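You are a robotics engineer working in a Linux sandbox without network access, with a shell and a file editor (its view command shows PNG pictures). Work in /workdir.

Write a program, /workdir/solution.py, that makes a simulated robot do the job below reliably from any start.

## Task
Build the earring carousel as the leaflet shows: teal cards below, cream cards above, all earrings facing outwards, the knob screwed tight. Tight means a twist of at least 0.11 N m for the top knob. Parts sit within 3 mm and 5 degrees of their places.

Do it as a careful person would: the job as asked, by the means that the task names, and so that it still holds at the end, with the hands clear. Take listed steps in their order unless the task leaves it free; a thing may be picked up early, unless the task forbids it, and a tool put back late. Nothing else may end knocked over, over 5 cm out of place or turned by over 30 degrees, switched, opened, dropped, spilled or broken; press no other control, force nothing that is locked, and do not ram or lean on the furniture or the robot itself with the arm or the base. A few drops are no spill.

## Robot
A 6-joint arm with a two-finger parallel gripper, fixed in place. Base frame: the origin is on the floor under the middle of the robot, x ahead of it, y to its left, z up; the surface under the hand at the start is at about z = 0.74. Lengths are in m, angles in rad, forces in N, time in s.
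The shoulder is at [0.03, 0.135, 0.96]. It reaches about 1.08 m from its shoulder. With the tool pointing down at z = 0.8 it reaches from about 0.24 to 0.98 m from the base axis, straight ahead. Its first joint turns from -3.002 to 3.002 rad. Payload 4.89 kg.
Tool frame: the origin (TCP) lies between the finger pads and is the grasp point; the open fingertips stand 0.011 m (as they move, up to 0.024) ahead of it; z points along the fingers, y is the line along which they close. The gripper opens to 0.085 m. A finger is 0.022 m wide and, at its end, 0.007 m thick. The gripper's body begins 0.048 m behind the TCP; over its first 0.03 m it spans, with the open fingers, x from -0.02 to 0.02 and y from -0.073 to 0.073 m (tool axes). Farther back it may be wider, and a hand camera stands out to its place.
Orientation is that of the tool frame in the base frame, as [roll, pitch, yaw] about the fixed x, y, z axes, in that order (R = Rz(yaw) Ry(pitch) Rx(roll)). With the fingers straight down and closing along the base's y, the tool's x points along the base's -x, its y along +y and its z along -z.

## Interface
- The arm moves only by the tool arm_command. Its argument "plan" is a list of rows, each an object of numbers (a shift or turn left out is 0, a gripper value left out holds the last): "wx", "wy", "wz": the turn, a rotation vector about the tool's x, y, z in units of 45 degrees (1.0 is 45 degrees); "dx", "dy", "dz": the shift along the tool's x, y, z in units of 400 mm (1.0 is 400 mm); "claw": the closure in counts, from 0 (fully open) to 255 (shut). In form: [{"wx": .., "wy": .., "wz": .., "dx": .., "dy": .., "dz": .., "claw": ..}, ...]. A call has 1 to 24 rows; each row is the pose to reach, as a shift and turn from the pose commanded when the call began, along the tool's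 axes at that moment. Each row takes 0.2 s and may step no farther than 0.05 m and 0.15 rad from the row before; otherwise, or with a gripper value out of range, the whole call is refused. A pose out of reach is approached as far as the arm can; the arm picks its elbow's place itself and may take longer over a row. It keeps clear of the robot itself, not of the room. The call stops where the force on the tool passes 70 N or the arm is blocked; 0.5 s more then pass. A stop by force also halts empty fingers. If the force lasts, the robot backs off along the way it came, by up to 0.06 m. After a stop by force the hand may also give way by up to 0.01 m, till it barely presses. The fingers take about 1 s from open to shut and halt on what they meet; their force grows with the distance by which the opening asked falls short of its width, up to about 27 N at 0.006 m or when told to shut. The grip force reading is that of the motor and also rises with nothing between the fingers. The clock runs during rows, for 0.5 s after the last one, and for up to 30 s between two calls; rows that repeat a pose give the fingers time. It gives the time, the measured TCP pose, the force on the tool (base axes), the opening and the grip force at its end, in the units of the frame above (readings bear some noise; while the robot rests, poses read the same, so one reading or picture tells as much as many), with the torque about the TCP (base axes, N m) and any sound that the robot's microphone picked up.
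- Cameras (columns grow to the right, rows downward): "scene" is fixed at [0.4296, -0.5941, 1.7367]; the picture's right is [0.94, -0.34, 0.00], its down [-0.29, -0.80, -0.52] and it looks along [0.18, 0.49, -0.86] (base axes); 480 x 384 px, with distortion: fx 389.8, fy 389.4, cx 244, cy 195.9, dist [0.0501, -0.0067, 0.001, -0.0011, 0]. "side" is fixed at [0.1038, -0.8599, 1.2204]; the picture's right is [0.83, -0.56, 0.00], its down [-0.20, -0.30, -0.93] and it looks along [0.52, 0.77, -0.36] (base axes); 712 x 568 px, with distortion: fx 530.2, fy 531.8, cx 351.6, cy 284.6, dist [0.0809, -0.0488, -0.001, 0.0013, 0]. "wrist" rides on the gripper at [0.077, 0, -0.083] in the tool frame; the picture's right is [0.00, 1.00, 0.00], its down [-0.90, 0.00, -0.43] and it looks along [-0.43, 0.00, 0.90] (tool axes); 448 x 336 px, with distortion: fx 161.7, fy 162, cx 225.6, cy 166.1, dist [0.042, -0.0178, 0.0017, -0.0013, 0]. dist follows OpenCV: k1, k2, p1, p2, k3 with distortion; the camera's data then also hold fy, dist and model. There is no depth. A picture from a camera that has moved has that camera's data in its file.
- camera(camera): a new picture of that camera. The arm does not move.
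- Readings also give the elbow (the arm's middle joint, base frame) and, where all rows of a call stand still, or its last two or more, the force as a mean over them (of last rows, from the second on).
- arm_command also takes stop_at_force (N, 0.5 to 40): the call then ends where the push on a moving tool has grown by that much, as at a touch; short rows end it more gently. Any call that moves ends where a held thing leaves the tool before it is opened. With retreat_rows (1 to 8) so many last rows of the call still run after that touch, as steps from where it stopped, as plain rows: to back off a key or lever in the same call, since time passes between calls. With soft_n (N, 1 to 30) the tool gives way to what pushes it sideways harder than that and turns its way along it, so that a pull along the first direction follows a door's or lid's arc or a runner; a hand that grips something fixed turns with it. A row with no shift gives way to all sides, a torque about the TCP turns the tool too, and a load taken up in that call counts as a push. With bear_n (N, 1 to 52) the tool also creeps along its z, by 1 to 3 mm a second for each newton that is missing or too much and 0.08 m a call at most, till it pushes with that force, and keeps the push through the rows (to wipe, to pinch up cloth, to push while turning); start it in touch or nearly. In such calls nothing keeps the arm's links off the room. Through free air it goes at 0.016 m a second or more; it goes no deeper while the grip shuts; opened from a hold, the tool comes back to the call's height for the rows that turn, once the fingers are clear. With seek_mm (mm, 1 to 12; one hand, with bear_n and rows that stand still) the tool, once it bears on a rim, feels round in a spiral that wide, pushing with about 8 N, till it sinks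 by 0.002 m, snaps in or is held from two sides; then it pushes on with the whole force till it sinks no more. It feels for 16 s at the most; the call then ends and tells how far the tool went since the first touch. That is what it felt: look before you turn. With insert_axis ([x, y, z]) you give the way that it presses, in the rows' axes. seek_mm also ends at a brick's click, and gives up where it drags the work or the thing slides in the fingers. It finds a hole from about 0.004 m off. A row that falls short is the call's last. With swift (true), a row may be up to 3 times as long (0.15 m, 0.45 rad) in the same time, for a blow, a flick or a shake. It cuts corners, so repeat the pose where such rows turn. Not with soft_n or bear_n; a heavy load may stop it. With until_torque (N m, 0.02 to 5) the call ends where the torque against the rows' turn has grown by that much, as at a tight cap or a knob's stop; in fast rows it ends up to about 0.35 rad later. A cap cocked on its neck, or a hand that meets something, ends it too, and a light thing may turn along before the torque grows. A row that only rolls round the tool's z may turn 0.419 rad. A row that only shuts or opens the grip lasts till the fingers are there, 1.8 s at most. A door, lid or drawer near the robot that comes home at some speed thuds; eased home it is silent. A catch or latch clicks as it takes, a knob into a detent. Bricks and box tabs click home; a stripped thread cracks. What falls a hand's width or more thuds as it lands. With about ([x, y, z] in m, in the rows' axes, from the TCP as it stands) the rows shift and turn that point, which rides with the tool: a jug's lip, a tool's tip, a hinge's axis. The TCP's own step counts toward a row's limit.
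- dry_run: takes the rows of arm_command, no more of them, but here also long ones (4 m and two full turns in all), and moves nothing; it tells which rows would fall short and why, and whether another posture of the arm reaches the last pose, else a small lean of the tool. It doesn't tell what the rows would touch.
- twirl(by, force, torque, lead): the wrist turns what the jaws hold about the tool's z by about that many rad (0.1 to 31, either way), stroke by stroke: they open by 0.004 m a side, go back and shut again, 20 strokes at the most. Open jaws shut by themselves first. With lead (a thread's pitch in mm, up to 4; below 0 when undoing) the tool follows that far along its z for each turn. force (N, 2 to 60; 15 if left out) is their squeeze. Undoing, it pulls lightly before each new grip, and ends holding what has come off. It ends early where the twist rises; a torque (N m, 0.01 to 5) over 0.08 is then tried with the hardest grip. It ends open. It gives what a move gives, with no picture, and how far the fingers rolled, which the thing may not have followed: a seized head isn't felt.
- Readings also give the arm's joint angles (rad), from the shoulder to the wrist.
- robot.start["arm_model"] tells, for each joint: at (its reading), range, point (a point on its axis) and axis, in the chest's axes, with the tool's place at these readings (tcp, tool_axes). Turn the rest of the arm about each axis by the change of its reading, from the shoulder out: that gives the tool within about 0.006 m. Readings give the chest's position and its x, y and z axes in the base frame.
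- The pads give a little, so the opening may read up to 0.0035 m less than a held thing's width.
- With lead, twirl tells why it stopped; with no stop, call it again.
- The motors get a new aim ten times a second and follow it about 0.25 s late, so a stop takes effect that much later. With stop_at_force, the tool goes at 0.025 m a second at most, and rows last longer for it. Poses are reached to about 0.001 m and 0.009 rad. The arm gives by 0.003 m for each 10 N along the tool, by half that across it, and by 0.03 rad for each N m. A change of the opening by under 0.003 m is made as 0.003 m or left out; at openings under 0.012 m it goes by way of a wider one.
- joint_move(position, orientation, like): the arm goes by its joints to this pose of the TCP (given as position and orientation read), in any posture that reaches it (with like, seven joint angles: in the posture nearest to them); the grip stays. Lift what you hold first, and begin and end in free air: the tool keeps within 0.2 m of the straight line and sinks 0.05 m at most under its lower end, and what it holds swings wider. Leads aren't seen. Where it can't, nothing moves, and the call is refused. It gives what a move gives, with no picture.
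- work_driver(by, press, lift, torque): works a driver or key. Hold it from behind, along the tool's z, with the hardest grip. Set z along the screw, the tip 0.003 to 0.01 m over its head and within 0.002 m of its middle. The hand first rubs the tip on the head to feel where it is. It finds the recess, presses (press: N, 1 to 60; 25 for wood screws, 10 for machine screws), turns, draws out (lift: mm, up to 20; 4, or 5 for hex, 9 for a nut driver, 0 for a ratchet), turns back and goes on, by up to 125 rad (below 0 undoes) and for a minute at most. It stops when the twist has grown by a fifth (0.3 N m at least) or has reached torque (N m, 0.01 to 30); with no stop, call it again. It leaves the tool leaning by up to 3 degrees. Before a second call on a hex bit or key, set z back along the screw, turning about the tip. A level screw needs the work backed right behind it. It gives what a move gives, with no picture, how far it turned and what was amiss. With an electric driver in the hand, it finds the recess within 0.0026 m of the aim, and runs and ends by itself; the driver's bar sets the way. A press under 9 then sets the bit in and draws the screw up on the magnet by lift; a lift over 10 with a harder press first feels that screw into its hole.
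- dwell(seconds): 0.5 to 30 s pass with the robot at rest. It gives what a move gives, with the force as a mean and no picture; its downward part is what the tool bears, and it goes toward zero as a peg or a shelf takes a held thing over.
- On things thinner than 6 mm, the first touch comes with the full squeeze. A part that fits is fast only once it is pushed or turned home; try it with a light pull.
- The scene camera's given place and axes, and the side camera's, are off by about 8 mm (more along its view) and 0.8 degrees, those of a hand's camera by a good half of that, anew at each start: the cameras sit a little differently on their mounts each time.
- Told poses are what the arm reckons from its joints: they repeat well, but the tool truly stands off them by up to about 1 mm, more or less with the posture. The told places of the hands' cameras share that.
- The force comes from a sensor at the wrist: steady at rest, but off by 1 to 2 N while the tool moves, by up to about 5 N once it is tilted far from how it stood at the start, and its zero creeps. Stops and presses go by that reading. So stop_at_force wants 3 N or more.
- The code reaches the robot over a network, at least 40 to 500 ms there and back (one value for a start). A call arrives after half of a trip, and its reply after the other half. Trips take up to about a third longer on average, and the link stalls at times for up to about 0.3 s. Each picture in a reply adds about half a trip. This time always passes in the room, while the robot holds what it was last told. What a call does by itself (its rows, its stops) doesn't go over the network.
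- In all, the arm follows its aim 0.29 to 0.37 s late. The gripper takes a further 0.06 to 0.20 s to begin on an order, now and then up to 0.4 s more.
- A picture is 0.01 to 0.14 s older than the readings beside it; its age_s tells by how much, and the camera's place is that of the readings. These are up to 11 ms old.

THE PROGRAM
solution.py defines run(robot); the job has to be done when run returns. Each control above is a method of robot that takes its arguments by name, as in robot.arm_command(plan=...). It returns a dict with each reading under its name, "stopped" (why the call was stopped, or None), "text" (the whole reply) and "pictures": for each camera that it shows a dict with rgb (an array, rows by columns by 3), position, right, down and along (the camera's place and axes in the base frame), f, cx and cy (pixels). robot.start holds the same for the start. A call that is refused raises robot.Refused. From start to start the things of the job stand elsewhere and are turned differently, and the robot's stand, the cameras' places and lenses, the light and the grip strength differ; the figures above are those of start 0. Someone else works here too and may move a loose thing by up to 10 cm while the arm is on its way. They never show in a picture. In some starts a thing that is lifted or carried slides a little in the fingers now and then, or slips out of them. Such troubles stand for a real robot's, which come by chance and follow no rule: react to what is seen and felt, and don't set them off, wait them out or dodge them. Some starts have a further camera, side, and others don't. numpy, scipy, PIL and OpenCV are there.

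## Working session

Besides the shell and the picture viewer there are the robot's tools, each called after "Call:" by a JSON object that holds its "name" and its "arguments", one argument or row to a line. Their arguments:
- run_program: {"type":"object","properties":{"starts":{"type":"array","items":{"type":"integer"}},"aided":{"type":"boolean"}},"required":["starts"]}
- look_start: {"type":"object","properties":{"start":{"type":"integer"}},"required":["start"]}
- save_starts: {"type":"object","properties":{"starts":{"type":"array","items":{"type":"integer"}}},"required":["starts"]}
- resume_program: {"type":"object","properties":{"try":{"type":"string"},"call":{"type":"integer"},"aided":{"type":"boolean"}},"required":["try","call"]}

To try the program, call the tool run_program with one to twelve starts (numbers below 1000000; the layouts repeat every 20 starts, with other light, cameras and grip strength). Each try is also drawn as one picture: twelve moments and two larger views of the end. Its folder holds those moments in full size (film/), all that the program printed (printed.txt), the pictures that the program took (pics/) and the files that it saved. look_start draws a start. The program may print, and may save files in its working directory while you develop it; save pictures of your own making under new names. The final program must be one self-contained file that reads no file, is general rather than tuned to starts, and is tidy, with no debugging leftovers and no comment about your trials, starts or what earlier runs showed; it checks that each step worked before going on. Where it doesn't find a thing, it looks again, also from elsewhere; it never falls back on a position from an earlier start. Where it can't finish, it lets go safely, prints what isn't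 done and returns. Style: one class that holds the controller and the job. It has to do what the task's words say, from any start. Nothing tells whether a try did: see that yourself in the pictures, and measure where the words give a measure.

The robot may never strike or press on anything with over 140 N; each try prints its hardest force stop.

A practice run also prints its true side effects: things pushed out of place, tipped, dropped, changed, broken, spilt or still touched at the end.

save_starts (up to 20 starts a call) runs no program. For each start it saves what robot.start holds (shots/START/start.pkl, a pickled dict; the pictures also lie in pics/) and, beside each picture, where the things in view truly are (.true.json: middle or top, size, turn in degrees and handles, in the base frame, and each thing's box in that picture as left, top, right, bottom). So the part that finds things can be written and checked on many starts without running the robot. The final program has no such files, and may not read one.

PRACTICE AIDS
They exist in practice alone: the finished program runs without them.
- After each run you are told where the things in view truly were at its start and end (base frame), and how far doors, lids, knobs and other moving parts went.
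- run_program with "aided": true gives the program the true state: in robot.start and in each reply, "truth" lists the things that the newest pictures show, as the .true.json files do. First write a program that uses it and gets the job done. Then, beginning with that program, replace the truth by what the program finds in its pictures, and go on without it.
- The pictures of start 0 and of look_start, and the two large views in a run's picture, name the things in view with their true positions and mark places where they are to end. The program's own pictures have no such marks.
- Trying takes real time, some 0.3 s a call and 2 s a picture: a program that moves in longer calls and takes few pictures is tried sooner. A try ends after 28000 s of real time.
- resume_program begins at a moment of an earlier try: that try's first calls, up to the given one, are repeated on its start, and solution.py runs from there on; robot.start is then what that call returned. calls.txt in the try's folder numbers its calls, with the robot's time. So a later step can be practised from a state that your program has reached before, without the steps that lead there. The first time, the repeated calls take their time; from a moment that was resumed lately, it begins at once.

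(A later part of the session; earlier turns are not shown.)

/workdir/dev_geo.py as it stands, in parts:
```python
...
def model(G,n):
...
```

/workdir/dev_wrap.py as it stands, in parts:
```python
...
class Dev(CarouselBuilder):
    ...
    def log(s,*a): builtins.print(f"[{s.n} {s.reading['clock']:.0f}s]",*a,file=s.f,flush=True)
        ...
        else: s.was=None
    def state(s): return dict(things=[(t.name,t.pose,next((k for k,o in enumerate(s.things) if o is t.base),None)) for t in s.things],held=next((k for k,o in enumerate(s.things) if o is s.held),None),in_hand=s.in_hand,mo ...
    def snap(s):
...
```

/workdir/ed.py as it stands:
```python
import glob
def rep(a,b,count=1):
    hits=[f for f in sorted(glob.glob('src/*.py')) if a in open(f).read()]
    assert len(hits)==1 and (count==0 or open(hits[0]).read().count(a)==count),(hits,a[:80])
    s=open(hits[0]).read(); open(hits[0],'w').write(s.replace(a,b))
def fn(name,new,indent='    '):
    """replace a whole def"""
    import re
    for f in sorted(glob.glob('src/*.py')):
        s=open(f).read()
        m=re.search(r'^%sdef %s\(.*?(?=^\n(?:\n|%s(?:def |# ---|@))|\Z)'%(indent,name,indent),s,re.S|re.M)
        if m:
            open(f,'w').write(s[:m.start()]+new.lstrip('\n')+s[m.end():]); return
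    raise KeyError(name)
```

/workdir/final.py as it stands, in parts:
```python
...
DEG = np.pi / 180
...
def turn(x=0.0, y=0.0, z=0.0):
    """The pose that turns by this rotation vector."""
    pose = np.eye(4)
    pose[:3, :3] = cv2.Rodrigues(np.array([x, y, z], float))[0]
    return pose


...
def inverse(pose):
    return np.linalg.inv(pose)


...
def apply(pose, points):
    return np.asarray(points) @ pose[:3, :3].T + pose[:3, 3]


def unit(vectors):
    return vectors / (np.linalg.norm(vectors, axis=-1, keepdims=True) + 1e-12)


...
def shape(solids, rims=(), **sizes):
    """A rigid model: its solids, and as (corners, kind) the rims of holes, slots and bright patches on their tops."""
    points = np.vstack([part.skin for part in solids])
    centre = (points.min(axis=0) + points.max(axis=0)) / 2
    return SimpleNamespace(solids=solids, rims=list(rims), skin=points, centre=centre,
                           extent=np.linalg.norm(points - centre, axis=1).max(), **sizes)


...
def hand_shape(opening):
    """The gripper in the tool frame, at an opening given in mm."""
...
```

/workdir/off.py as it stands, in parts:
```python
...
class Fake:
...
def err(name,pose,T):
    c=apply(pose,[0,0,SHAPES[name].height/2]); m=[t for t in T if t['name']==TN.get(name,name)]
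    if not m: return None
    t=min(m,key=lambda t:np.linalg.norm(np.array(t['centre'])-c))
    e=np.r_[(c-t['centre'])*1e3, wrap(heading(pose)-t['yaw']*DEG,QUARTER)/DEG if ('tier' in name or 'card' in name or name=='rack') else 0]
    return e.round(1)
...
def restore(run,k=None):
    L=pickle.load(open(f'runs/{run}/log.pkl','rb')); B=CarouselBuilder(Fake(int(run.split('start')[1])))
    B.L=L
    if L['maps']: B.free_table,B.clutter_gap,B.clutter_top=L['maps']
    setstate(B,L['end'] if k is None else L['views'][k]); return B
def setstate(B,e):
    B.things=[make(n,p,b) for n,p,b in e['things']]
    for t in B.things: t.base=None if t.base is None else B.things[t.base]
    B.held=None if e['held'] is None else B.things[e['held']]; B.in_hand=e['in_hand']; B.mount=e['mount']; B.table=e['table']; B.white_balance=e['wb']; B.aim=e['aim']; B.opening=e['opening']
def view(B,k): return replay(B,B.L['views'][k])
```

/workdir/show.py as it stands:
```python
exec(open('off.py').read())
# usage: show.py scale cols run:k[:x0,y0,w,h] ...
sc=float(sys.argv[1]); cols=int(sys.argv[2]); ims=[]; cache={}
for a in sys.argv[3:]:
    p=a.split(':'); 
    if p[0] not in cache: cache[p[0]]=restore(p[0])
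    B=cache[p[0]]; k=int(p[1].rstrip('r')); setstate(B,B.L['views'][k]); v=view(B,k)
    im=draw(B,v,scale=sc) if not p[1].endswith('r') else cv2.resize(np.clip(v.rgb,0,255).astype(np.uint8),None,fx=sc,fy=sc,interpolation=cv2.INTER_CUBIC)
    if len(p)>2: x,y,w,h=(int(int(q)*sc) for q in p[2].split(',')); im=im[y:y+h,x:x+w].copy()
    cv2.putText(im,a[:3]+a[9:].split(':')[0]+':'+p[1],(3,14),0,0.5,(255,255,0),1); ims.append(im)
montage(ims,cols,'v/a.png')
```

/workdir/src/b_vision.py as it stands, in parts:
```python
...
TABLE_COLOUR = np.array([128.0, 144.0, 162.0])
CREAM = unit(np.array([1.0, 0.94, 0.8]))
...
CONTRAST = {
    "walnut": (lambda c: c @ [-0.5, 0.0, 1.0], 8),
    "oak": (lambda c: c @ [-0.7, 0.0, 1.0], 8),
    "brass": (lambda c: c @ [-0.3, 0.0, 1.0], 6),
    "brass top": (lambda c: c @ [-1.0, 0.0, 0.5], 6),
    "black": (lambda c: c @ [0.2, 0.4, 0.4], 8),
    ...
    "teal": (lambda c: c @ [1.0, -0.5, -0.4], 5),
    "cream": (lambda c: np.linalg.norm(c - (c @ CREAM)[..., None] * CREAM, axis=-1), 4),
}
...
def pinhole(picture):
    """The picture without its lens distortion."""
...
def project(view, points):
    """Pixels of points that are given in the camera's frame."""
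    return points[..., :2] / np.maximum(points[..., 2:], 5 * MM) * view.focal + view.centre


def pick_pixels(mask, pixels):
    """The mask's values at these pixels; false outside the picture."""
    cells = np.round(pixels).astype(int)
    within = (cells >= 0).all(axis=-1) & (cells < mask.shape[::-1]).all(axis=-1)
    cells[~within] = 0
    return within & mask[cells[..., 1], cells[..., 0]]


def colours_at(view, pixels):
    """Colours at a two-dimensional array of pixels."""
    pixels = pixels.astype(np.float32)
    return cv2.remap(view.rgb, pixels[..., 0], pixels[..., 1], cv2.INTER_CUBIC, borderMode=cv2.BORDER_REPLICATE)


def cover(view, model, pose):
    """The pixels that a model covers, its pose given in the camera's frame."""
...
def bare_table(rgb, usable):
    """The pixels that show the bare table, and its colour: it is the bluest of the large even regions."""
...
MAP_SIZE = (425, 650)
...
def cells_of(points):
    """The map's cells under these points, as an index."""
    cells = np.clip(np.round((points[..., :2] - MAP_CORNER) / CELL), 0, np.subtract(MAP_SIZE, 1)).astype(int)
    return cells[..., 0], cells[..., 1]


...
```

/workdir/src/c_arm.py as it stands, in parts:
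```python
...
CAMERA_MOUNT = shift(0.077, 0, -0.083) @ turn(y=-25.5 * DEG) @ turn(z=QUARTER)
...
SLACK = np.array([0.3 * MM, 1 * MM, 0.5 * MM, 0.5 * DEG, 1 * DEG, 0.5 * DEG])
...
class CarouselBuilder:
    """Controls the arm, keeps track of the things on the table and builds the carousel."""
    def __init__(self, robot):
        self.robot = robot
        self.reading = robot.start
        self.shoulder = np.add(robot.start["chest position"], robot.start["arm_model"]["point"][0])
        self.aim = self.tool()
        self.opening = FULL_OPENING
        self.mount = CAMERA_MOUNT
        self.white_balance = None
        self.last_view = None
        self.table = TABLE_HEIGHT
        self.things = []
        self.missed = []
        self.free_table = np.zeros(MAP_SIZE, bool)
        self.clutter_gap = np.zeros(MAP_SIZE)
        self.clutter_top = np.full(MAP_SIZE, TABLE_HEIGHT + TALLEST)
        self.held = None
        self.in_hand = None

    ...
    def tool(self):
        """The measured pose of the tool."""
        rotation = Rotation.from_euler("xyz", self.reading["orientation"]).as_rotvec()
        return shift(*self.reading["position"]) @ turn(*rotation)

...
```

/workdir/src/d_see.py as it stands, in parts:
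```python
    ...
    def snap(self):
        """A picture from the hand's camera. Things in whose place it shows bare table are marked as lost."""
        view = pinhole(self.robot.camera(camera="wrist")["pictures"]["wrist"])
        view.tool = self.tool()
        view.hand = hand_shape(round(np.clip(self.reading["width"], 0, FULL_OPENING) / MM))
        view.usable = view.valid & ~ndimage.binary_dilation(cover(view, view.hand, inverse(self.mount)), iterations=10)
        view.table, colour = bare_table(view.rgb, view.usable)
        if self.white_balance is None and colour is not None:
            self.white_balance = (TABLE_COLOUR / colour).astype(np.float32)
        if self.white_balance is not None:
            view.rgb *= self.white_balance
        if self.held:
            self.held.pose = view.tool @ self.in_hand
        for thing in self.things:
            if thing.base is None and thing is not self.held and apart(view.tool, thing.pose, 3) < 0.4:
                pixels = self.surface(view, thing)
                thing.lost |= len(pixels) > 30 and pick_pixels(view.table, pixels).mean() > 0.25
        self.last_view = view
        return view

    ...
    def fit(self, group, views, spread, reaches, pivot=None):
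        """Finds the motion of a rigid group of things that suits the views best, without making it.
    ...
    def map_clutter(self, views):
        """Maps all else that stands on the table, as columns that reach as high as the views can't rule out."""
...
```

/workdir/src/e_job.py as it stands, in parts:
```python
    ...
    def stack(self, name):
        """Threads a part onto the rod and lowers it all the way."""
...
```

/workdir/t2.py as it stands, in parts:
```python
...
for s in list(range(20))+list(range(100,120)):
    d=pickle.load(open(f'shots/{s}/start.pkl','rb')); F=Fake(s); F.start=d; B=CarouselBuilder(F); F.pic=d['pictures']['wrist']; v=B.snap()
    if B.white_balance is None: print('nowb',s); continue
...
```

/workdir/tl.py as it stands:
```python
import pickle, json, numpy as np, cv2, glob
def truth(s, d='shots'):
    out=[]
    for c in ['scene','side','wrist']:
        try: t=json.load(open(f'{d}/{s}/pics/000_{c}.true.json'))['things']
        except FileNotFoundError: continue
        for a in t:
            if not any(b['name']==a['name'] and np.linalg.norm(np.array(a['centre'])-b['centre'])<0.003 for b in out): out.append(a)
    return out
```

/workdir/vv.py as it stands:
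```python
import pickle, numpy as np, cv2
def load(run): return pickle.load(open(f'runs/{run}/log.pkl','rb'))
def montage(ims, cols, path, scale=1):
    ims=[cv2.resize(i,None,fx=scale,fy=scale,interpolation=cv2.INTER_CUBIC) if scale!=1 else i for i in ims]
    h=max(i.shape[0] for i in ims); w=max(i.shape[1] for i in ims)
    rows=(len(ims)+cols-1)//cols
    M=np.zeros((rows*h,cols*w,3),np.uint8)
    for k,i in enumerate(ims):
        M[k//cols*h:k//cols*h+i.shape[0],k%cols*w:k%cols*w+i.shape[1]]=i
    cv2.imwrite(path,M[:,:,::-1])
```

```bash
cd /workdir && ls runs | tail -12 && cat runs/016_start7/log.txt | cut -c1-200 | head -60
```

```text
013_start5
013_start6
014_start5
015_start5
016_start10
016_start11
016_start12
016_start13
016_start14
016_start7
016_start8
016_start9
[19 44s]   spot foot 0.37 err [ 1.6  6.7 -0.5] yaw 0.0 tilt 0
[19 44s]   spot large tier 0.43 err [-7.4  2.5  0. ] yaw -0.1 tilt 0
[19 44s]   spot small tier 0.56 err [-2.3  7.6  0. ] yaw -0.1 tilt 0
[19 44s]   spot foot 0.37 err [ 1.6  6.7 -0.5] yaw 0.0 tilt 0
[19 44s]   spot large tier 0.43 err [-7.4  2.5  0. ] yaw -0.1 tilt 0
[19 44s]   spot foot 0.37 err [ 1.6  6.7 -0.5] yaw 0.0 tilt 0
[19 44s]   calib 0.99 [ 2.9  3.3  8.9 -2.3 -4.5 -5.3] 0.7403
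[19 44s]   spot rack 0.96 
[19 44s]   spot rack 0.96 
[19 44s]   spot rack 0.95 
[25 80s] PRINT Setback at finding the parts: there is no clear view of the large tier.
[45 126s]   spot foot 0.96 err [ 1.3 -0.2 -0.2] yaw 0.0 tilt 0
[45 126s]   spot large tier 0.95 err [ 0.8 -0.2  0.3] yaw 0.3 tilt 0
[45 126s]   spot small tier 0.96 err [ 1.  -0.7  0.3] yaw -0.2 tilt 0
[45 126s]   spot foot 0.96 err [ 1.3 -0.2 -0.2] yaw 0.0 tilt 0
[45 126s]   spot large tier 0.95 err [ 0.8 -0.2  0.3] yaw 0.3 tilt 0
[45 126s]   spot large tier 0.95 err [ 0.8 -0.2  0.3] yaw 0.3 tilt 0
[45 126s]   calib 0.99 [ 3.   4.3  8.7 -1.7 -5.8 -4.7] 0.7403
[45 126s]   spot rack 0.96 
[45 126s]   spot rack 0.96 
[45 126s]   spot rack 0.95 
[51 164s] PRINT Setback at finding the parts: there is no clear view of the large tier.
[71 210s]   spot foot 0.96 err [ 1.5 -1.1 -0.2] yaw 0.0 tilt 0
[71 210s]   spot large tier 0.95 err [ 0.9 -0.9  0.3] yaw 0.2 tilt 0
[71 210s]   spot small tier 0.96 err [ 0.8 -1.5  0.3] yaw -0.3 tilt 0
[71 210s]   spot foot 0.96 err [ 1.5 -1.1 -0.2] yaw 0.0 tilt 0
[71 210s]   spot large tier 0.95 err [ 0.9 -0.9  0.3] yaw 0.2 tilt 0
[71 210s]   spot large tier 0.95 err [ 0.9 -0.9  0.3] yaw 0.2 tilt 0
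[71 210s]   calib 0.99 [ 2.3  3.7  8.4 -2.4 -4.6 -4.9] 0.7404
[71 210s]   spot rack 0.96 
[71 210s]   spot rack 0.96 
[71 210s]   spot rack 0.95 
[78 251s]   calib 0.98 [ 0.2  1.8  8.8 -2.3 -1.9 -3.3] 0.7398
[78 251s]   spot ring 0.92 err [-0.2 -0.1 -0.2] yaw 0.0 tilt 0
[78 251s]   spot spacer 0.85 err [-0.4 -0.1  0.3] yaw 0.0 tilt 0
[78 251s]   spot knob 0.69 err [ 1.   1.2 -0.2] yaw 0.0 tilt 0
[78 251s]   spot spacer 0.85 err [-0.4 -0.1  0.3] yaw 0.0 tilt 0
[78 251s]   spot knob 0.69 err [ 1.   1.2 -0.2] yaw 0.0 tilt 0
[78 251s]   spot knob 0.69 err [ 1.   1.2 -0.2] yaw 0.0 tilt 0
[78 251s] PRINT Setback at finding the parts: there is no clear view of the teal card.
[97 302s]   spot foot 0.96 err [ 0.1  0.4 -0.7] yaw 0.0 tilt 0
[97 302s]   spot large tier 0.93 err [-0.8 -0.2 -0.2] yaw 0.2 tilt 0
[97 302s]   spot small tier 0.96 err [-0.3  0.1 -0.2] yaw -0.2 tilt 0
[97 302s]   spot large tier 0.93 err [-0.8 -0.2 -0.2] yaw 0.2 tilt 0
[97 302s]   spot small tier 0.96 err [-0.3  0.1 -0.2] yaw -0.2 tilt 0
[97 302s]   spot large tier 0.93 err [-0.8 -0.2 -0.2] yaw 0.2 tilt 0
[97 302s]   calib 0.98 [ 2.2  3.9  9.4 -2.1 -5.  -5. ] 0.7399
[97 302s]   spot rack 0.96 
[97 302s]   spot rack 0.96 
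[97 302s]   spot rack 0.94 
[103 339s] PRINT Setback at finding the parts: there is no clear view of the large tier.
[123 384s]   spot foot 0.96 err [ 1.  -1.6 -0.6] yaw 0.0 tilt 0
[123 384s]   spot large tier 0.94 err [ 0.6 -1.4 -0.1] yaw 0.2 tilt 0
[123 384s]   spot small tier 0.96 err [ 0.7 -2.  -0.1] yaw -0.4 tilt 0
[123 384s]   spot large tier 0.94 err [ 0.6 -1.4 -0.1] yaw 0.2 tilt 0
[123 384s]   spot small tier 0.96 err [ 0.7 -2.  -0.1] yaw -0.4 tilt 0
[123 384s]   spot large tier 0.94 err [ 0.6 -1.4 -0.1] yaw 0.2 tilt 0
[123 384s]   calib 0.98 [ 2.2  2.4  8.7 -2.7 -5.2 -4.3] 0.7399
[123 384s]   spot rack 0.96 
[123 384s]   spot rack 0.96 
```

View /workdir/start0/pics/000_scene.png

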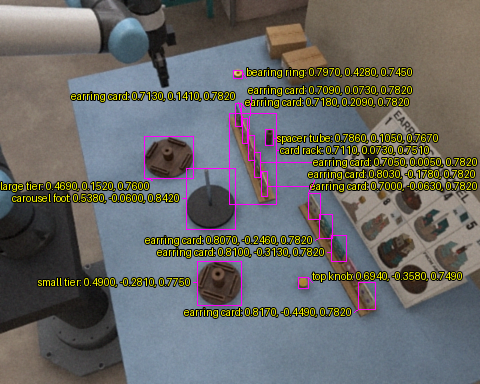

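```bash
cd /workdir && cat > t9.py <<'E'
exec(open('off.py').read())
B=restore('016_start7'); L=B.L
print([(k,v['tag']) for k,v in enumerate(L['views'])][:40])
k=9
for k,v in enumerate(L['views']):
    if v['tag']!='sweep': break
setstate(B,L['views'][k]); print(k,[(t.name,t.pose[:3,3]) for t in B.things])
views=[view(B,j) for j in range(k)]
for v in views: print(v.tool[:3,3])
B.map_clutter(views)
im=np.zeros(MAP_SIZE+(3,),np.uint8)
im[B.free_table]=(80,110,160); 
u=B.clutter_gap<=0
im[u]=np.c_[np.full(u.sum(),255),(B.clutter_top[u]-0.74)/0.34*255,np.zeros(u.sum())]
for t in B.things: im[cells_of(apply(t.pose,t.model.skin))]=(255,255,255)
im[cells_of(np.zeros((1,3)))]=(0,255,0)
im=cv2.resize(im[::-1,::-1][60:400,100:600],None,fx=2,fy=2,interpolation=cv2.INTER_NEAREST)
cv2.imwrite('v/a.png',im[...,::-1])
E
python3 t9.py
```

```text
[(0, 'sweep'), (1, 'sweep'), (2, 'sweep'), (3, 'sweep'), (4, 'sweep'), (5, 'sweep'), (6, 'sweep'), (7, 'sweep'), (8, 'sweep'), (9, 'look_at'), (10, 'look_at'), (11, 'sweep'), (12, 'sweep'), (13, 'sweep'), (14, 'sweep'), (15, 'sweep'), (16, 'sweep'), (17, 'sweep'), (18, 'sweep'), (19, 'sweep'), (20, 'look_at'), (21, 'look_at'), (22, 'sweep'), (23, 'sweep'), (24, 'sweep'), (25, 'sweep'), (26, 'sweep'), (27, 'sweep'), (28, 'sweep'), (29, 'sweep'), (30, 'sweep'), (31, 'look_at'), (32, 'look_at'), (33, 'look_at'), (34, 'sweep'), (35, 'sweep'), (36, 'sweep'), (37, 'sweep'), (38, 'sweep'), (39, 'sweep')]
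9 [('small tier', array([ 0.24, -0.57,  0.74])), ('large tier', array([ 0.6 , -0.33,  0.74])), ('foot', array([ 0.45, -0.45,  0.74])), ('rack', array([ 0.33, -0.78,  0.74])), ('rack', array([ 0.81, -0.37,  0.74]))]
[ 0.74 -0.3   1.15]
[0.8  0.   1.15]
[ 0.46 -0.    1.15]
[ 0.37 -0.27  1.15]
[ 0.58 -0.56  1.15]
[ 0.33 -0.73  1.15]
[ 0.14 -0.44  1.15]
[0.14 0.44 1.15]
[0.33 0.73 1.15]
```

View /workdir/v/a.png

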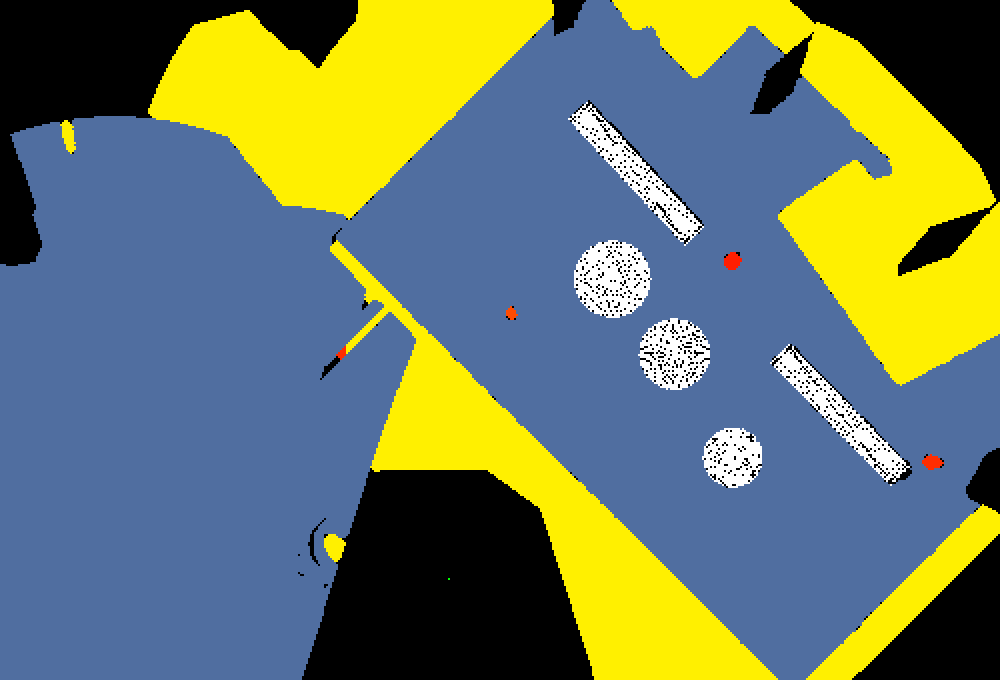

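```bash
cd /workdir && cat > t9.py <<'E'
exec(open('off.py').read())
for run in sorted(glob.glob('runs/01[2-6]*')):
    run=run[5:]
    try: B=restore(run)
    except Exception as e: continue
    L=B.L
    st=pickle.load(open(f"shots/{int(run.split('start')[1])%20}/start.pkl",'rb'))
    v=pinhole(st['pictures']['wrist']); us=v.valid & ~ndimage.binary_dilation(cover(v,hand_shape(85),inverse(CAMERA_MOUNT)),iterations=10)
    m,c0=bare_table(v.rgb,us)
    out=[]
    for k,e in enumerate(L['views']):
        if k>11 and k%5: continue
        v=pinhole(e['pic']); us=v.valid & ~ndimage.binary_dilation(cover(v,hand_shape(round(min(e['width'],.085)*1000)),inverse(CAMERA_MOUNT)),iterations=10)
        m,c=bare_table(v.rgb,us)
        if c is None: continue
        d=np.log(c+12)-np.log(c0+12); out.append((d@[1,0,-1],d@[1,-2,1],d.mean()))
    out=np.array(out); ok=out[:,0]<0.1
    print(run,c0,'ok',out[ok].min(0),out[ok].max(0),'other',out[~ok][:3].ravel())
E
python3 t9.py
```

```text
012_start0 [127.56 143.65 159.71] ok [-0.01 -0.01 -0.1 ] [0.02 0.   0.13] other []
012_start1 [120.72 133.36 146.27] ok [-0.01 -0.01 -0.14] [0.04 0.02 0.15] other []
013_start1 [120.72 133.36 146.27] ok [-0.05 -0.01 -0.17] [0.03 0.02 0.12] other []
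013_start2 [142.1  161.36 180.93] ok [-0.01 -0.   -0.1 ] [0.01 0.   0.09] other []
013_start3 [145.42 159.48 170.06] ok [-0.04 -0.01 -0.34] [0.02 0.01 0.04] other []
013_start4 [166.09 174.51 183.84] ok [-0.04 -0.   -0.22] [ 0.03  0.01 -0.03] other []
013_start5 [164.89 179.59 189.92] ok [-0.02 -0.02 -0.22] [0.04 0.01 0.04] other []
013_start6 [182.01 202.24 214.62] ok [-0.03 -0.   -0.32] [ 0.02  0.   -0.  ] other []
016_start10 [134.32 157.97 177.04] ok [-0.05 -0.01 -0.17] [0.02 0.01 0.05] other []
016_start11 [159.08 162.86 167.58] ok [-0.04 -0.01 -0.18] [0.03 0.   0.09] other []
016_start12 [169.53 185.96 204.45] ok [-0.01 -0.01 -0.24] [0.02 0.   0.02] other []
016_start13 [127.31 147.02 164.93] ok [-0.03 -0.01 -0.21] [0.04 0.01 0.04] other []
016_start14 [166.57 180.33 190.31] ok [-0.04 -0.01 -0.14] [0.03 0.   0.08] other []
016_start7 [148.05 156.9  166.08] ok [-0.02 -0.   -0.12] [0.02 0.   0.07] other [ 0.44 -0.01 -0.21  0.43 -0.01 -0.18  0.43 -0.01 -0.17]
016_start8 [170.06 175.84 190.08] ok [-0.03 -0.   -0.3 ] [0.03 0.01 0.04] other []
016_start9 [154.72 166.21 178.87] ok [-0.01 -0.01 -0.17] [0.01 0.   0.04] other []
```

```bash
cd /workdir && cat > e1.py <<'E'
from ed import *
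fn('bare_table','''
def even_regions(rgb, usable):
    """A picture's smoothed log colours, its regions of even colour as labels, and the size and tone of each region."""
    smooth = cv2.GaussianBlur(np.log(np.maximum(rgb, 0) + 12), (0, 0), 1.3)
    slope = np.sqrt(sum(cv2.Sobel(smooth, cv2.CV_32F, *d, scale=1 / 8) ** 2 for d in ((1, 0), (0, 1))).sum(axis=2))
    regions = ndimage.label(ndimage.binary_opening((slope < 0.035) & usable, iterations=2))[0]
    sizes = np.bincount(regions.ravel())
    return smooth, regions, sizes, {k: np.median(smooth[regions == k], axis=0) for k in np.flatnonzero(sizes > 60) if k}


def white_balance(view):
    """Gains that give the table its usual colour. It is the bluest of the large even regions."""
    sizes, tones = even_regions(view.rgb, view.valid)[2:]
    main = max(tones, key=lambda k: tones[k] @ [-1, 0, 1] + 0.2 * np.log(sizes[k]))
    return (TABLE_COLOUR / (np.exp(tones[main]) - 12)).astype(np.float32)


def bare_table(rgb, usable):
    """The pixels that show the bare table."""
    def alike(change, darkest):
        bright = change.mean(axis=-1)
        return ((change @ [1, 0, -1] < 0.11) & (np.abs(change @ [1, -2, 1]) < 0.16) & (change @ [1, 0, -1] > -0.3)
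                & (bright > darkest) & (bright < 0.3))

    smooth, regions, _, tones = even_regions(rgb, usable)
    usual = np.log(TABLE_COLOUR + 12)
    core = np.isin(regions, [k for k in tones if alike(tones[k] - usual, -0.55)])
    weight = cv2.GaussianBlur(core.astype(np.float32), (0, 0), 5)[..., None]
    nearby = (cv2.GaussianBlur(smooth * core[..., None], (0, 0), 5) + 1e-3 * usual) / (weight + 1e-3)
    sharp = cv2.GaussianBlur(np.log(np.maximum(rgb, 0) + 12), (0, 0), 0.8)
    table = ndimage.binary_opening(usable & alike(sharp - nearby, -0.42))
    return ndimage.binary_propagation(core & table, mask=table)
''',indent='')
rep("        self.white_balance = None\n",'        self.gains = white_balance(pinhole(robot.start["pictures"]["wrist"]))\n')
rep('''        view.table, colour = bare_table(view.rgb, view.usable)
        if self.white_balance is None and colour is not None:
            self.white_balance = (TABLE_COLOUR / colour).astype(np.float32)
        if self.white_balance is not None:
            view.rgb *= self.white_balance
''','''        view.rgb *= self.gains
        view.table = bare_table(view.rgb, view.usable)
''')
E
python3 e1.py; sed -i 's/wb=s.white_balance/gains=s.gains/' dev_wrap.py; sed -i "s/B.white_balance=e\['wb'\]; /B.gains=e.get('gains',B.gains); /" off.py
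cat > t9.py <<'E'
exec(open('off.py').read())
for s in range(20):
    B=CarouselBuilder(Fake(s)); print(s,(TABLE_COLOUR/B.gains).round(),end='; ')
print()
ims=[]
for run in ['016_start7','013_start3','016_start8','016_start11']:
    B=restore(run); L=B.L
    for k,v in enumerate(L['views']):
        if v['tag']!='sweep': break
    setstate(B,L['views'][k])
    views=[view(B,j) for j in range(k)]
    B.map_clutter(views)
    im=np.zeros(MAP_SIZE+(3,),np.uint8)
    im[B.free_table]=(80,110,160); 
    u=B.clutter_gap<=0
    im[u]=np.c_[np.full(u.sum(),255),(B.clutter_top[u]-0.74)/0.34*255,np.zeros(u.sum())]
    for t in B.things: im[cells_of(apply(t.pose,t.model.skin))]=(255,255,255)
    im[cells_of(np.zeros((1,3)))]=(0,255,0)
    ims.append(im[::-1,::-1][40:380,60:600].copy())
montage(ims,2,'v/a.png')
E
python3 t9.py
```

```text
0 [127. 143. 159.]; 1 [120. 133. 146.]; 2 [142. 161. 180.]; 3 [146. 160. 170.]; 4 [166. 174. 184.]; 5 [163. 178. 189.]; 6 [181. 201. 214.]; 7 [147. 156. 165.]; 8 [169. 175. 190.]; 9 [154. 166. 179.]; 10 [134. 158. 177.]; 11 [159. 163. 167.]; 12 [170. 186. 204.]; 13 [127. 147. 165.]; 14 [166. 180. 190.]; 15 [186. 202. 217.]; 16 [140. 153. 169.]; 17 [145. 161. 177.]; 18 [157. 166. 178.]; 19 [143. 153. 161.]; 
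```

View /workdir/v/a.png

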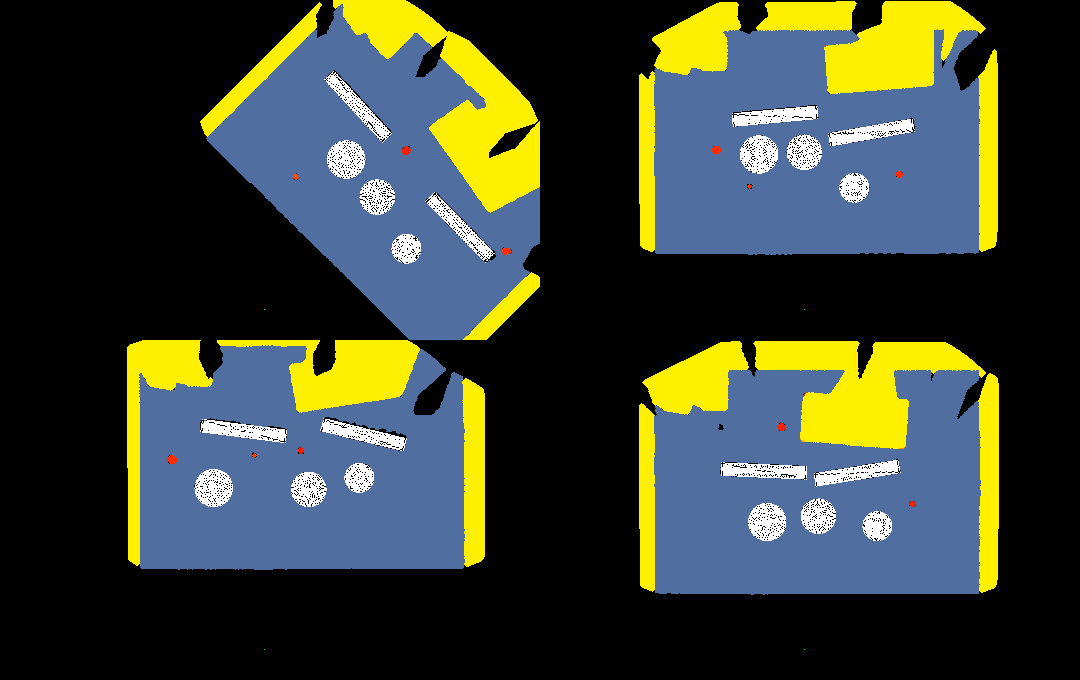

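```bash
cd /workdir && cat > t9.py <<'E'
exec(open('off.py').read())
import collections
res=collections.defaultdict(list)
dev=lambda c: np.linalg.norm(c - (c @ CREAM)[..., None] * CREAM, axis=-1)
M={'old':(dev,4)}
for k in (0.1,0.2,0.3,0.45): M[k]=(lambda c,k=k: dev(c)-k*(c@CREAM),4)
show=[]
for run in ['016_start10','016_start12','016_start13','016_start14','016_start8','016_start11']:
    B=restore(run); L=B.L
    for k,e in enumerate(L['views']):
        if e['tag']!='look_at': continue
        setstate(B,e)
        cs=[t for t in B.things if t.name=='cream card']
        if not cs: continue
        cam=e['tool']@B.mount
        c=max(cs,key=lambda t:unit(apply(t.pose,[0,0,.034])-cam[:3,3])@(cam@turn(x=10*DEG))[:3,2])
        if unit(apply(c.pose,[0,0,.034])-cam[:3,3])@(cam@turn(x=10*DEG))[:3,2]<0.998: continue
        v=view(B,k)
        for n,m in M.items():
            CONTRAST['cream']=m
            mo,cf,ex=B.fit([c],[v],SLACK,(6,3,2,2))
            res[n].append(np.r_[cf/ex,np.linalg.norm(err(c.name,mo@c.pose,e['truth'])[:3]),c.base.name=='rack',ex])
        show.append(f'{run}:{k}')
for n in M:
    r=np.array(res[n]); 
    for rk in (1,0):
        q=r[r[:,2]==rk]; print(n,rk,len(q),'conf',np.percentile(q[:,0],[0,10,50,90]),'err',np.percentile(q[:,1],[50,90,100]),'ex',np.percentile(q[:,3],[0,50]))
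r=np.array(res[0.2]); print([show[i] for i in np.argsort(r[:,0])[:6]])
E
python3 t9.py
```

```text
Traceback (most recent call last):
  File "/workdir/t9.py", line 22, in <module>
    res[n].append(np.r_[cf/ex,np.linalg.norm(err(c.name,mo@c.pose,e['truth'])[:3]),c.base.name=='rack',ex])
                                                                                   ^^^^^^^^^^^
AttributeError: 'NoneType' object has no attribute 'name'
```

```bash
cd /workdir && sed -i "s/if t.name=='cream card'\]/if t.name=='cream card' and t.base]/" t9.py && python3 t9.py
```

```text
old 1 20 conf [0.52 0.71 0.87 0.94] err [1.18 1.78 1.88] ex [41.  44.5]
old 0 32 conf [0.04 0.08 0.44 0.76] err [1.72 2.64 3.05] ex [24. 34.]
0.1 1 20 conf [0.57 0.67 0.97 1.  ] err [1.73 2.16 3.82] ex [42. 45.]
0.1 0 32 conf [0.13 0.62 0.92 1.  ] err [1.49 2.26 2.72] ex [24.  33.5]
0.2 1 20 conf [0.64 0.76 0.98 1.  ] err [1.73 2.21 3.68] ex [42. 45.]
0.2 0 32 conf [0.48 0.76 0.97 1.  ] err [1.53 2.34 2.72] ex [24.  33.5]
0.3 1 20 conf [0.64 0.8  0.97 1.  ] err [1.73 2.23 3.72] ex [42. 45.]
0.3 0 32 conf [0.73 0.82 0.97 1.  ] err [1.53 2.34 2.64] ex [24.  33.5]
0.45 1 20 conf [0.64 0.77 0.94 1.  ] err [1.73 2.13 3.72] ex [42. 45.]
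0.45 0 32 conf [0.73 0.85 1.   1.  ] err [1.57 2.23 2.64] ex [24.  33.5]
['016_start10:60', '016_start10:58', '016_start12:67', '016_start12:66', '016_start8:66', '016_start11:60']
```

```bash
cd /workdir && python3 - <<'E'
from ed import *
rep('''    "cream": (lambda c: np.linalg.norm(c - (c @ CREAM)[..., None] * CREAM, axis=-1), 4),''','''    "cream": (lambda c: np.linalg.norm(np.cross(c, CREAM), axis=-1) - 0.3 * c @ CREAM, 4),''')
E
ls shots/0 shots/0/pics; python3 -c "
import json
d=json.load(open('shots/0/pics/000_scene.true.json'))
for t in (d if isinstance(d,list) else d['things']): print(t)
" | cut -c1-250 | head -30; ls runs/016_start8; grep -n "PICK cream" -A14 runs/016_start8/log.txt | cut -c1-220| head -60; head -5 runs/016_start8/calls.txt
```

```text
shots/0:
pics
start.pkl

shots/0/pics:
000_scene.json
000_scene.png
000_scene.true.json
000_side.json
000_side.png
000_side.true.json
000_wrist.json
000_wrist.png
000_wrist.true.json
{'name': 'carousel foot', 'centre': [0.538, -0.06, 0.842], 'size': [0.14, 0.14, 0.203], 'yaw': 79.0, 'tilt': 0, 'foot_top_z': [0.74, 0.943], 'box': [186, 168, 235, 229]}
{'name': 'bearing ring', 'centre': [0.797, 0.428, 0.745], 'size': [0.033, 0.033, 0.01], 'yaw': 68.0, 'tilt': 0, 'foot_top_z': [0.74, 0.75], 'box': [233, 70, 242, 78]}
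{'name': 'spacer tube', 'centre': [0.786, 0.105, 0.767], 'size': [0.023, 0.023, 0.055], 'yaw': -164.0, 'tilt': 0, 'foot_top_z': [0.74, 0.795], 'box': [265, 129, 273, 145]}
{'name': 'large tier', 'centre': [0.469, 0.152, 0.76], 'size': [0.151, 0.151, 0.04], 'yaw': -132.0, 'tilt': 0, 'foot_top_z': [0.74, 0.78], 'box': [144, 136, 193, 178]}
{'name': 'earring card', 'centre': [0.718, 0.209, 0.782], 'size': [0.052, 0.004, 0.068], 'yaw': -94.0, 'tilt': 1, 'foot_top_z': [0.748, 0.816], 'box': [235, 103, 241, 126]}
{'name': 'earring card', 'centre': [0.705, 0.005, 0.782], 'size': [0.052, 0.004, 0.068], 'yaw': -94.0, 'tilt': 1, 'foot_top_z': [0.748, 0.816], 'box': [254, 152, 260, 177]}
{'name': 'earring card', 'centre': [0.807, -0.246, 0.782], 'size': [0.052, 0.004, 0.068], 'yaw': -87.0, 'tilt': 1, 'foot_top_z': [0.748, 0.816], 'box': [319, 214, 332, 238]}
{'name': 'earring card', 'centre': [0.81, -0.313, 0.782], 'size': [0.052, 0.004, 0.068], 'yaw': -87.0, 'tilt': 1, 'foot_top_z': [0.748, 0.816], 'box': [331, 235, 346, 261]}
{'name': 'small tier', 'centre': [0.49, -0.281, 0.775], 'size': [0.117, 0.117, 0.07], 'yaw': -128.0, 'tilt': 0, 'foot_top_z': [0.74, 0.81], 'box': [197, 261, 241, 305]}
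{'name': 'earring card', 'centre': [0.713, 0.141, 0.782], 'size': [0.052, 0.004, 0.068], 'yaw': -94.0, 'tilt': 1, 'foot_top_z': [0.748, 0.816], 'box': [242, 118, 247, 143]}
{'name': 'earring card', 'centre': [0.7, -0.063, 0.782], 'size': [0.052, 0.004, 0.068], 'yaw': -94.0, 'tilt': 1, 'foot_top_z': [0.748, 0.816], 'box': [261, 171, 267, 196]}
{'name': 'earring card', 'centre': [0.803, -0.178, 0.782], 'size': [0.052, 0.004, 0.068], 'yaw': -87.0, 'tilt': 1, 'foot_top_z': [0.748, 0.816], 'box': [308, 193, 320, 219]}
{'name': 'earring card', 'centre': [0.817, -0.449, 0.782], 'size': [0.052, 0.004, 0.068], 'yaw': -87.0, 'tilt': 1, 'foot_top_z': [0.748, 0.816], 'box': [358, 282, 375, 309]}
{'name': 'top knob', 'centre': [0.694, -0.358, 0.749], 'size': [0.026, 0.026, 0.018], 'yaw': 153.0, 'tilt': 0, 'foot_top_z': [0.74, 0.758], 'box': [298, 277, 308, 288]}
{'name': 'earring card', 'centre': [0.709, 0.073, 0.782], 'size': [0.052, 0.004, 0.068], 'yaw': -94.0, 'tilt': 1, 'foot_top_z': [0.748, 0.816], 'box': [248, 135, 254, 160]}
{'name': 'card rack', 'centre': [0.711, 0.073, 0.751], 'size': [0.34, 0.05, 0.023], 'yaw': -94.0, 'tilt': 0, 'foot_top_z': [0.74, 0.763], 'box': [229, 113, 276, 204]}
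calls.txt
film
film.png
log.pkl
log.txt
pics
printed.txt
solution.py
163:[228 665s] PICK cream card tilt 30 gyaw 90.0 roll 1.1 span 0.78 gaps [20. 20. 20. 20. 20. 20.]
164-[230 668s]   measure rack v [63] True 52/52 move [-0.5 -0.2  0.   0.   0.  -0.1] err [1.1 1.  0.4] yaw 0.0 tilt 0
165-[234 676s]   picked w 0.0022 err [ 2.2  0.7 -0.8] yaw -0.0 tilt 2
166-[234 676s]   ENTER roll 0.2 gaps [ 5.3 15.  20.  20.  20.  20. ] held err [ 2.2  0.7 -0.8] yaw -0.0 tilt 2
167-[236 682s]   measure small tier v [64] True 147/183 move [0.  0.2 0.  0.  0.  0.1] err [ 1.1  0.6 -0.1] yaw 0.0 tilt 0
168-[238 686s]   entered [-0.2  0. ] h 5.8 F [1.8, -2.3, -0.4]
169-[239 688s]   let go at 1.0 F [1.1, -2.2, -0.3]
170-[243 695s]   measure foot v [65] True 139/205 move [-0.9 -0.2  0.   0.   0.  -0.4] err [-1.  -0.7 -0.6] yaw 0.0 tilt 0
171-[243 695s]   seated cream card 29/38 move [ 0.1  1.2 -0.  -0.1  0.6  0. ] err [ 1.1  2.7 -0.1] yaw -0.4 tilt 3
172-[245 698s]   measure rack v [66] True 58/58 move [0.7 0.2 0.  0.  0.  0. ] err [0.4 1.  0.4] yaw 0.0 tilt 0
173-[245 698s]   measure cream card v [66] False 26/44 move [ 0.1  0.2 -0.3 -0.1  1.1 -0. ] err [ 1.5 -0.1 -0.1] yaw -0.1 tilt 0
174-[245 698s] PRINT card not measured
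175:[245 698s] PICK cream card tilt 30 gyaw -90.0 roll -2.0 span 0.79 gaps [20. 20. 20. 20. 20. 20.]
176-[247 703s]   measure rack v [67] True 52/52 move [ 0.6  0.   0.   0.   0.  -0.1] err [-0.2  1.1  0.4] yaw 0.0 tilt 0
177-[250 708s]    STOP [] row 5: the held thing left the tool; the  [0.8899, -0.2707, 0.8606] [0.2, -0.3, -1.5] 0.0 
178-[251 708s]    SLIDE cream card world [  0.8  -0.6 -32.4] tilt 0.0 -> 0.0 at [0.891, -0.265, 0.782] after 1.4 w 0.0
179-[251 710s] PRINT Setback at cream card 2: the arm stopped in row 5: the held thing left the tool; the commanded pose is now the measured one.
180-[253 712s]   LOST ['cream card'] v 68
181-[253 712s] Traceback (most recent call last):
182-  File "solution.py", line 1275, in build
183-    step()
184-    ~~~~^^
185-  File "solution.py", line 1271, in <lambda>
186-    *[(f"cream card {k + 1}", lambda: self.hang_card("cream", "small tier")) for k in range(4)]]
187-                                      ~~~~~~~~~~~~~~^^^^^^^^^^^^^^^^^^^^^^^
188-  File "solution.py", line 1243, in hang_card
189-    seat = self.fetch(card, tier, seats, lambda tilt: abs(tilt - 30 * DEG) / 2)
1 4.0 s arm_command
2 4.2 s camera
3 8.0 s arm_command
4 8.2 s camera
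5 12.1 s arm_command
```

```bash
cd /workdir && python3 show.py 2.5 3 016_start10:14r:140,70,170,150 016_start10:57r:140,70,170,150 016_start12:66r:140,70,170,150
```

```text
(no output)
```

View /workdir/v/a.png

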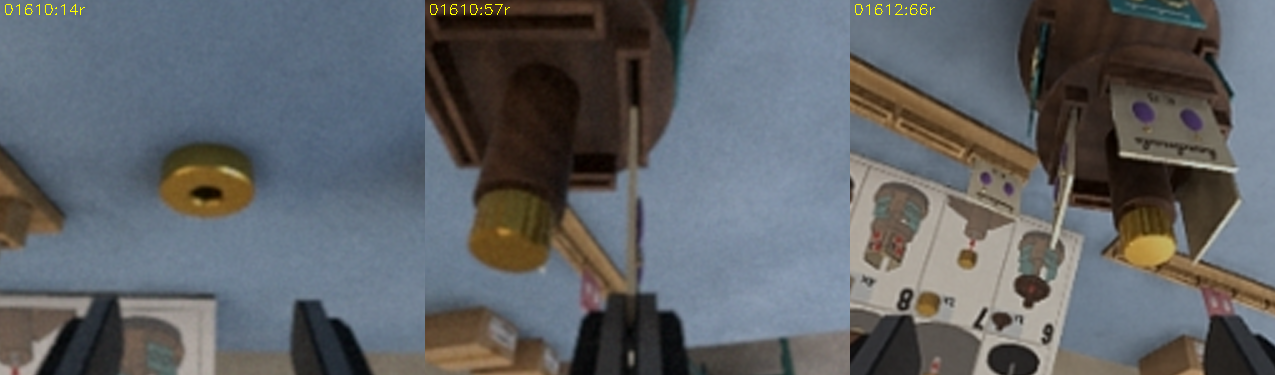

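```bash
cd /workdir && python3 -c "
import pickle
s=pickle.load(open('shots/10/start.pkl','rb'))
print(s.keys()); print(s['arm_model']); print(s['text'][:1500])
"; grep -n "" runs/016_start10/log.txt | sed -n '18,34p' | cut -c1-170
```

```text
dict_keys(['stopped', 'text', 'clock', 'position', 'orientation', 'ft_force', 'ft_torque', 'width', 'finger_force', 'joint angles', 'elbow', 'chest position', 'chest axes', 'pictures', 'arm_model'])
{'at': [0.04154, 0.0946, 0.0, 1.64358, 1.73765, 1.57132, 0.04189], 'range': [[-2.96706, 2.96706], [-1.65806, 1.95477], [0.0, 0.0], [0.03491, 2.86234], [-1.15192, 4.76475], [-2.96706, 2.96706], [-3.05433, 3.05433]], 'point': [[0.06, 0.0, 0.0], [0.0543, 0.1379, 0.0], [0.0543, 0.1379, 0.0], [0.0998, 0.0087, 0.4231], [0.486, 0.0247, 0.3578], [0.4807, 0.1516, 0.3578], [0.5806, 0.1557, 0.2578]], 'axis': [[0.0, 0.0, 1.0], [-0.0415, 0.9991, 0.0], [0.0, 0.0, 0.0], [-0.0415, 0.9991, 0.0], [0.0415, -0.9991, 0.0], [-0.9991, -0.0415, 0.0006], [-0.0005, -0.0005, -1.0]], 'slides': [False, False, False, False, False, False, False], 'tcp': [0.5805, 0.1556, 0.1157], 'tool_axes': [[-1.0, 0.0002, 0.0005], [0.0002, 1.0, -0.0005], [-0.0005, -0.0005, -1.0]]}
clock: 0.0
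position: [0.5805, 0.1552, 1.0757]
orientation: [3.141, 0.0, -3.141]
ft_force: [0.0, 0.0, 0.0]
ft_torque: [0.0, 0.0, 0.0]
width: 0.0851
finger_force: 0.0
joint angles: [0.042, 0.094, 0.0, 1.644, 1.738, 1.571, 0.042]
elbow: [0.0999, 0.0088, 1.3829]
chest position: [-0.0001, 0.0001, 0.9599]
chest axes: [[1.0, -0.0004, 0.0], [0.0004, 1.0, 0.0], [0.0, 0.0, 1.0]]
18:[24 81s]   measure rack v [11] True 56/56 move [ 0.3 -0.6  0.   0.   0.   0. ] err [-0.8  0.5  0.2] yaw 0.0 tilt 0
19:[26 85s]   measure rack v [12] True 54/54 move [ 0.2 -0.7  0.   0.   0.   0. ] err [-0.3  0.2  0.2] yaw 0.0 tilt 0
20:[26 85s] found ['c', 't', 't', 'o', 'c', 't', 'c', 'o', 't', 'c']
21:[26 85s]     foot err [-0.3 -0.6 -0.8] yaw 0.0 tilt 0
22:[26 85s]     large tier err [ 0.  -0.  -0.3] yaw -0.2 tilt 0
23:[26 85s]     small tier err [ 0.6 -0.1 -0.3] yaw -0.1 tilt 0
24:[26 85s]     rack err [  43.2 -485.5    0.2] yaw 0.0 tilt 0
25:[26 85s]     rack err [-0.3  0.2  0.2] yaw 0.0 tilt 0
26:[26 85s]     ring err [-0.4 -0.6 -0.3] yaw 0.0 tilt 0
27:[26 85s]     knob err [-0.5  0.1 -0.3] yaw 0.0 tilt 0
28:[26 85s]     spacer err [-1.  -0.7  0.2] yaw 0.0 tilt 0
29:[26 85s] PICK ring tilt 40 gyaw 0.0 roll 0.2 span 0.5 gaps [20.  18.1 14.  20.  20.  20. ]
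30:[28 89s]   measure ring v [13] True 83/84 move [-0.1  0.9  0.   0.   0.  -0. ] err [-0.5  0.3 -0.3] yaw 0.0 tilt 0
31:[30 91s]   measure ring v [13, 14] True 142/165 move [-0.4  0.1  0.   0.   0.   0.9] err [-0.9  0.4 -0.3] yaw 0.0 tilt 0
32:[35 98s]   hold CHANGED 28 ring v 15 42/46 move [ 0.   0.4  0.2 -0.  -0.5 -0.4] err [-0.8 -0.  -0.1] yaw 0.0 tilt 0
33:[35 98s]   picked w 0.0327 err [-0.8 -0.  -0.1] yaw 0.0 tilt 0
34:[35 98s]   ENTER roll 0.0 gaps [10.9 14.  20.  20.  20.  20. ] held err [-0.8 -0.  -0.1] yaw 0.0 tilt 0
```

```bash
cd /workdir && cat > t9.py <<'E'
exec(open('off.py').read())
ims=[]
for s in range(20):
    st=pickle.load(open(f'shots/{s}/start.pkl','rb'))
    v=pinhole(st['pictures']['scene']); p=st['pictures']['scene']
    cam=np.eye(4); cam[:3,0]=p['right']; cam[:3,1]=p['down']; cam[:3,2]=p['along']; cam[:3,3]=p['position']
    g=np.stack(np.meshgrid(np.arange(0.6,-0.3,-0.006),np.arange(0.95,-0.95,-0.006),indexing='ij'),-1)
    P=np.concatenate([g,np.full(g.shape[:2]+(1,),0.74)],-1)
    px=project(v,apply(inverse(cam),P)); im=colours_at(v,px); im[~pick_pixels(v.valid,px)]=0
    im=np.clip(im*1.3,0,255).astype(np.uint8)
    im[np.abs(np.linalg.norm(g,axis=-1)-0.3)<0.003]=(255,0,0)
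    cv2.putText(im,str(s),(3,14),0,0.5,(255,255,0),1); ims.append(im)
montage(ims,4,'v/a.png')
E
python3 t9.py
```

```text
(no output)
```

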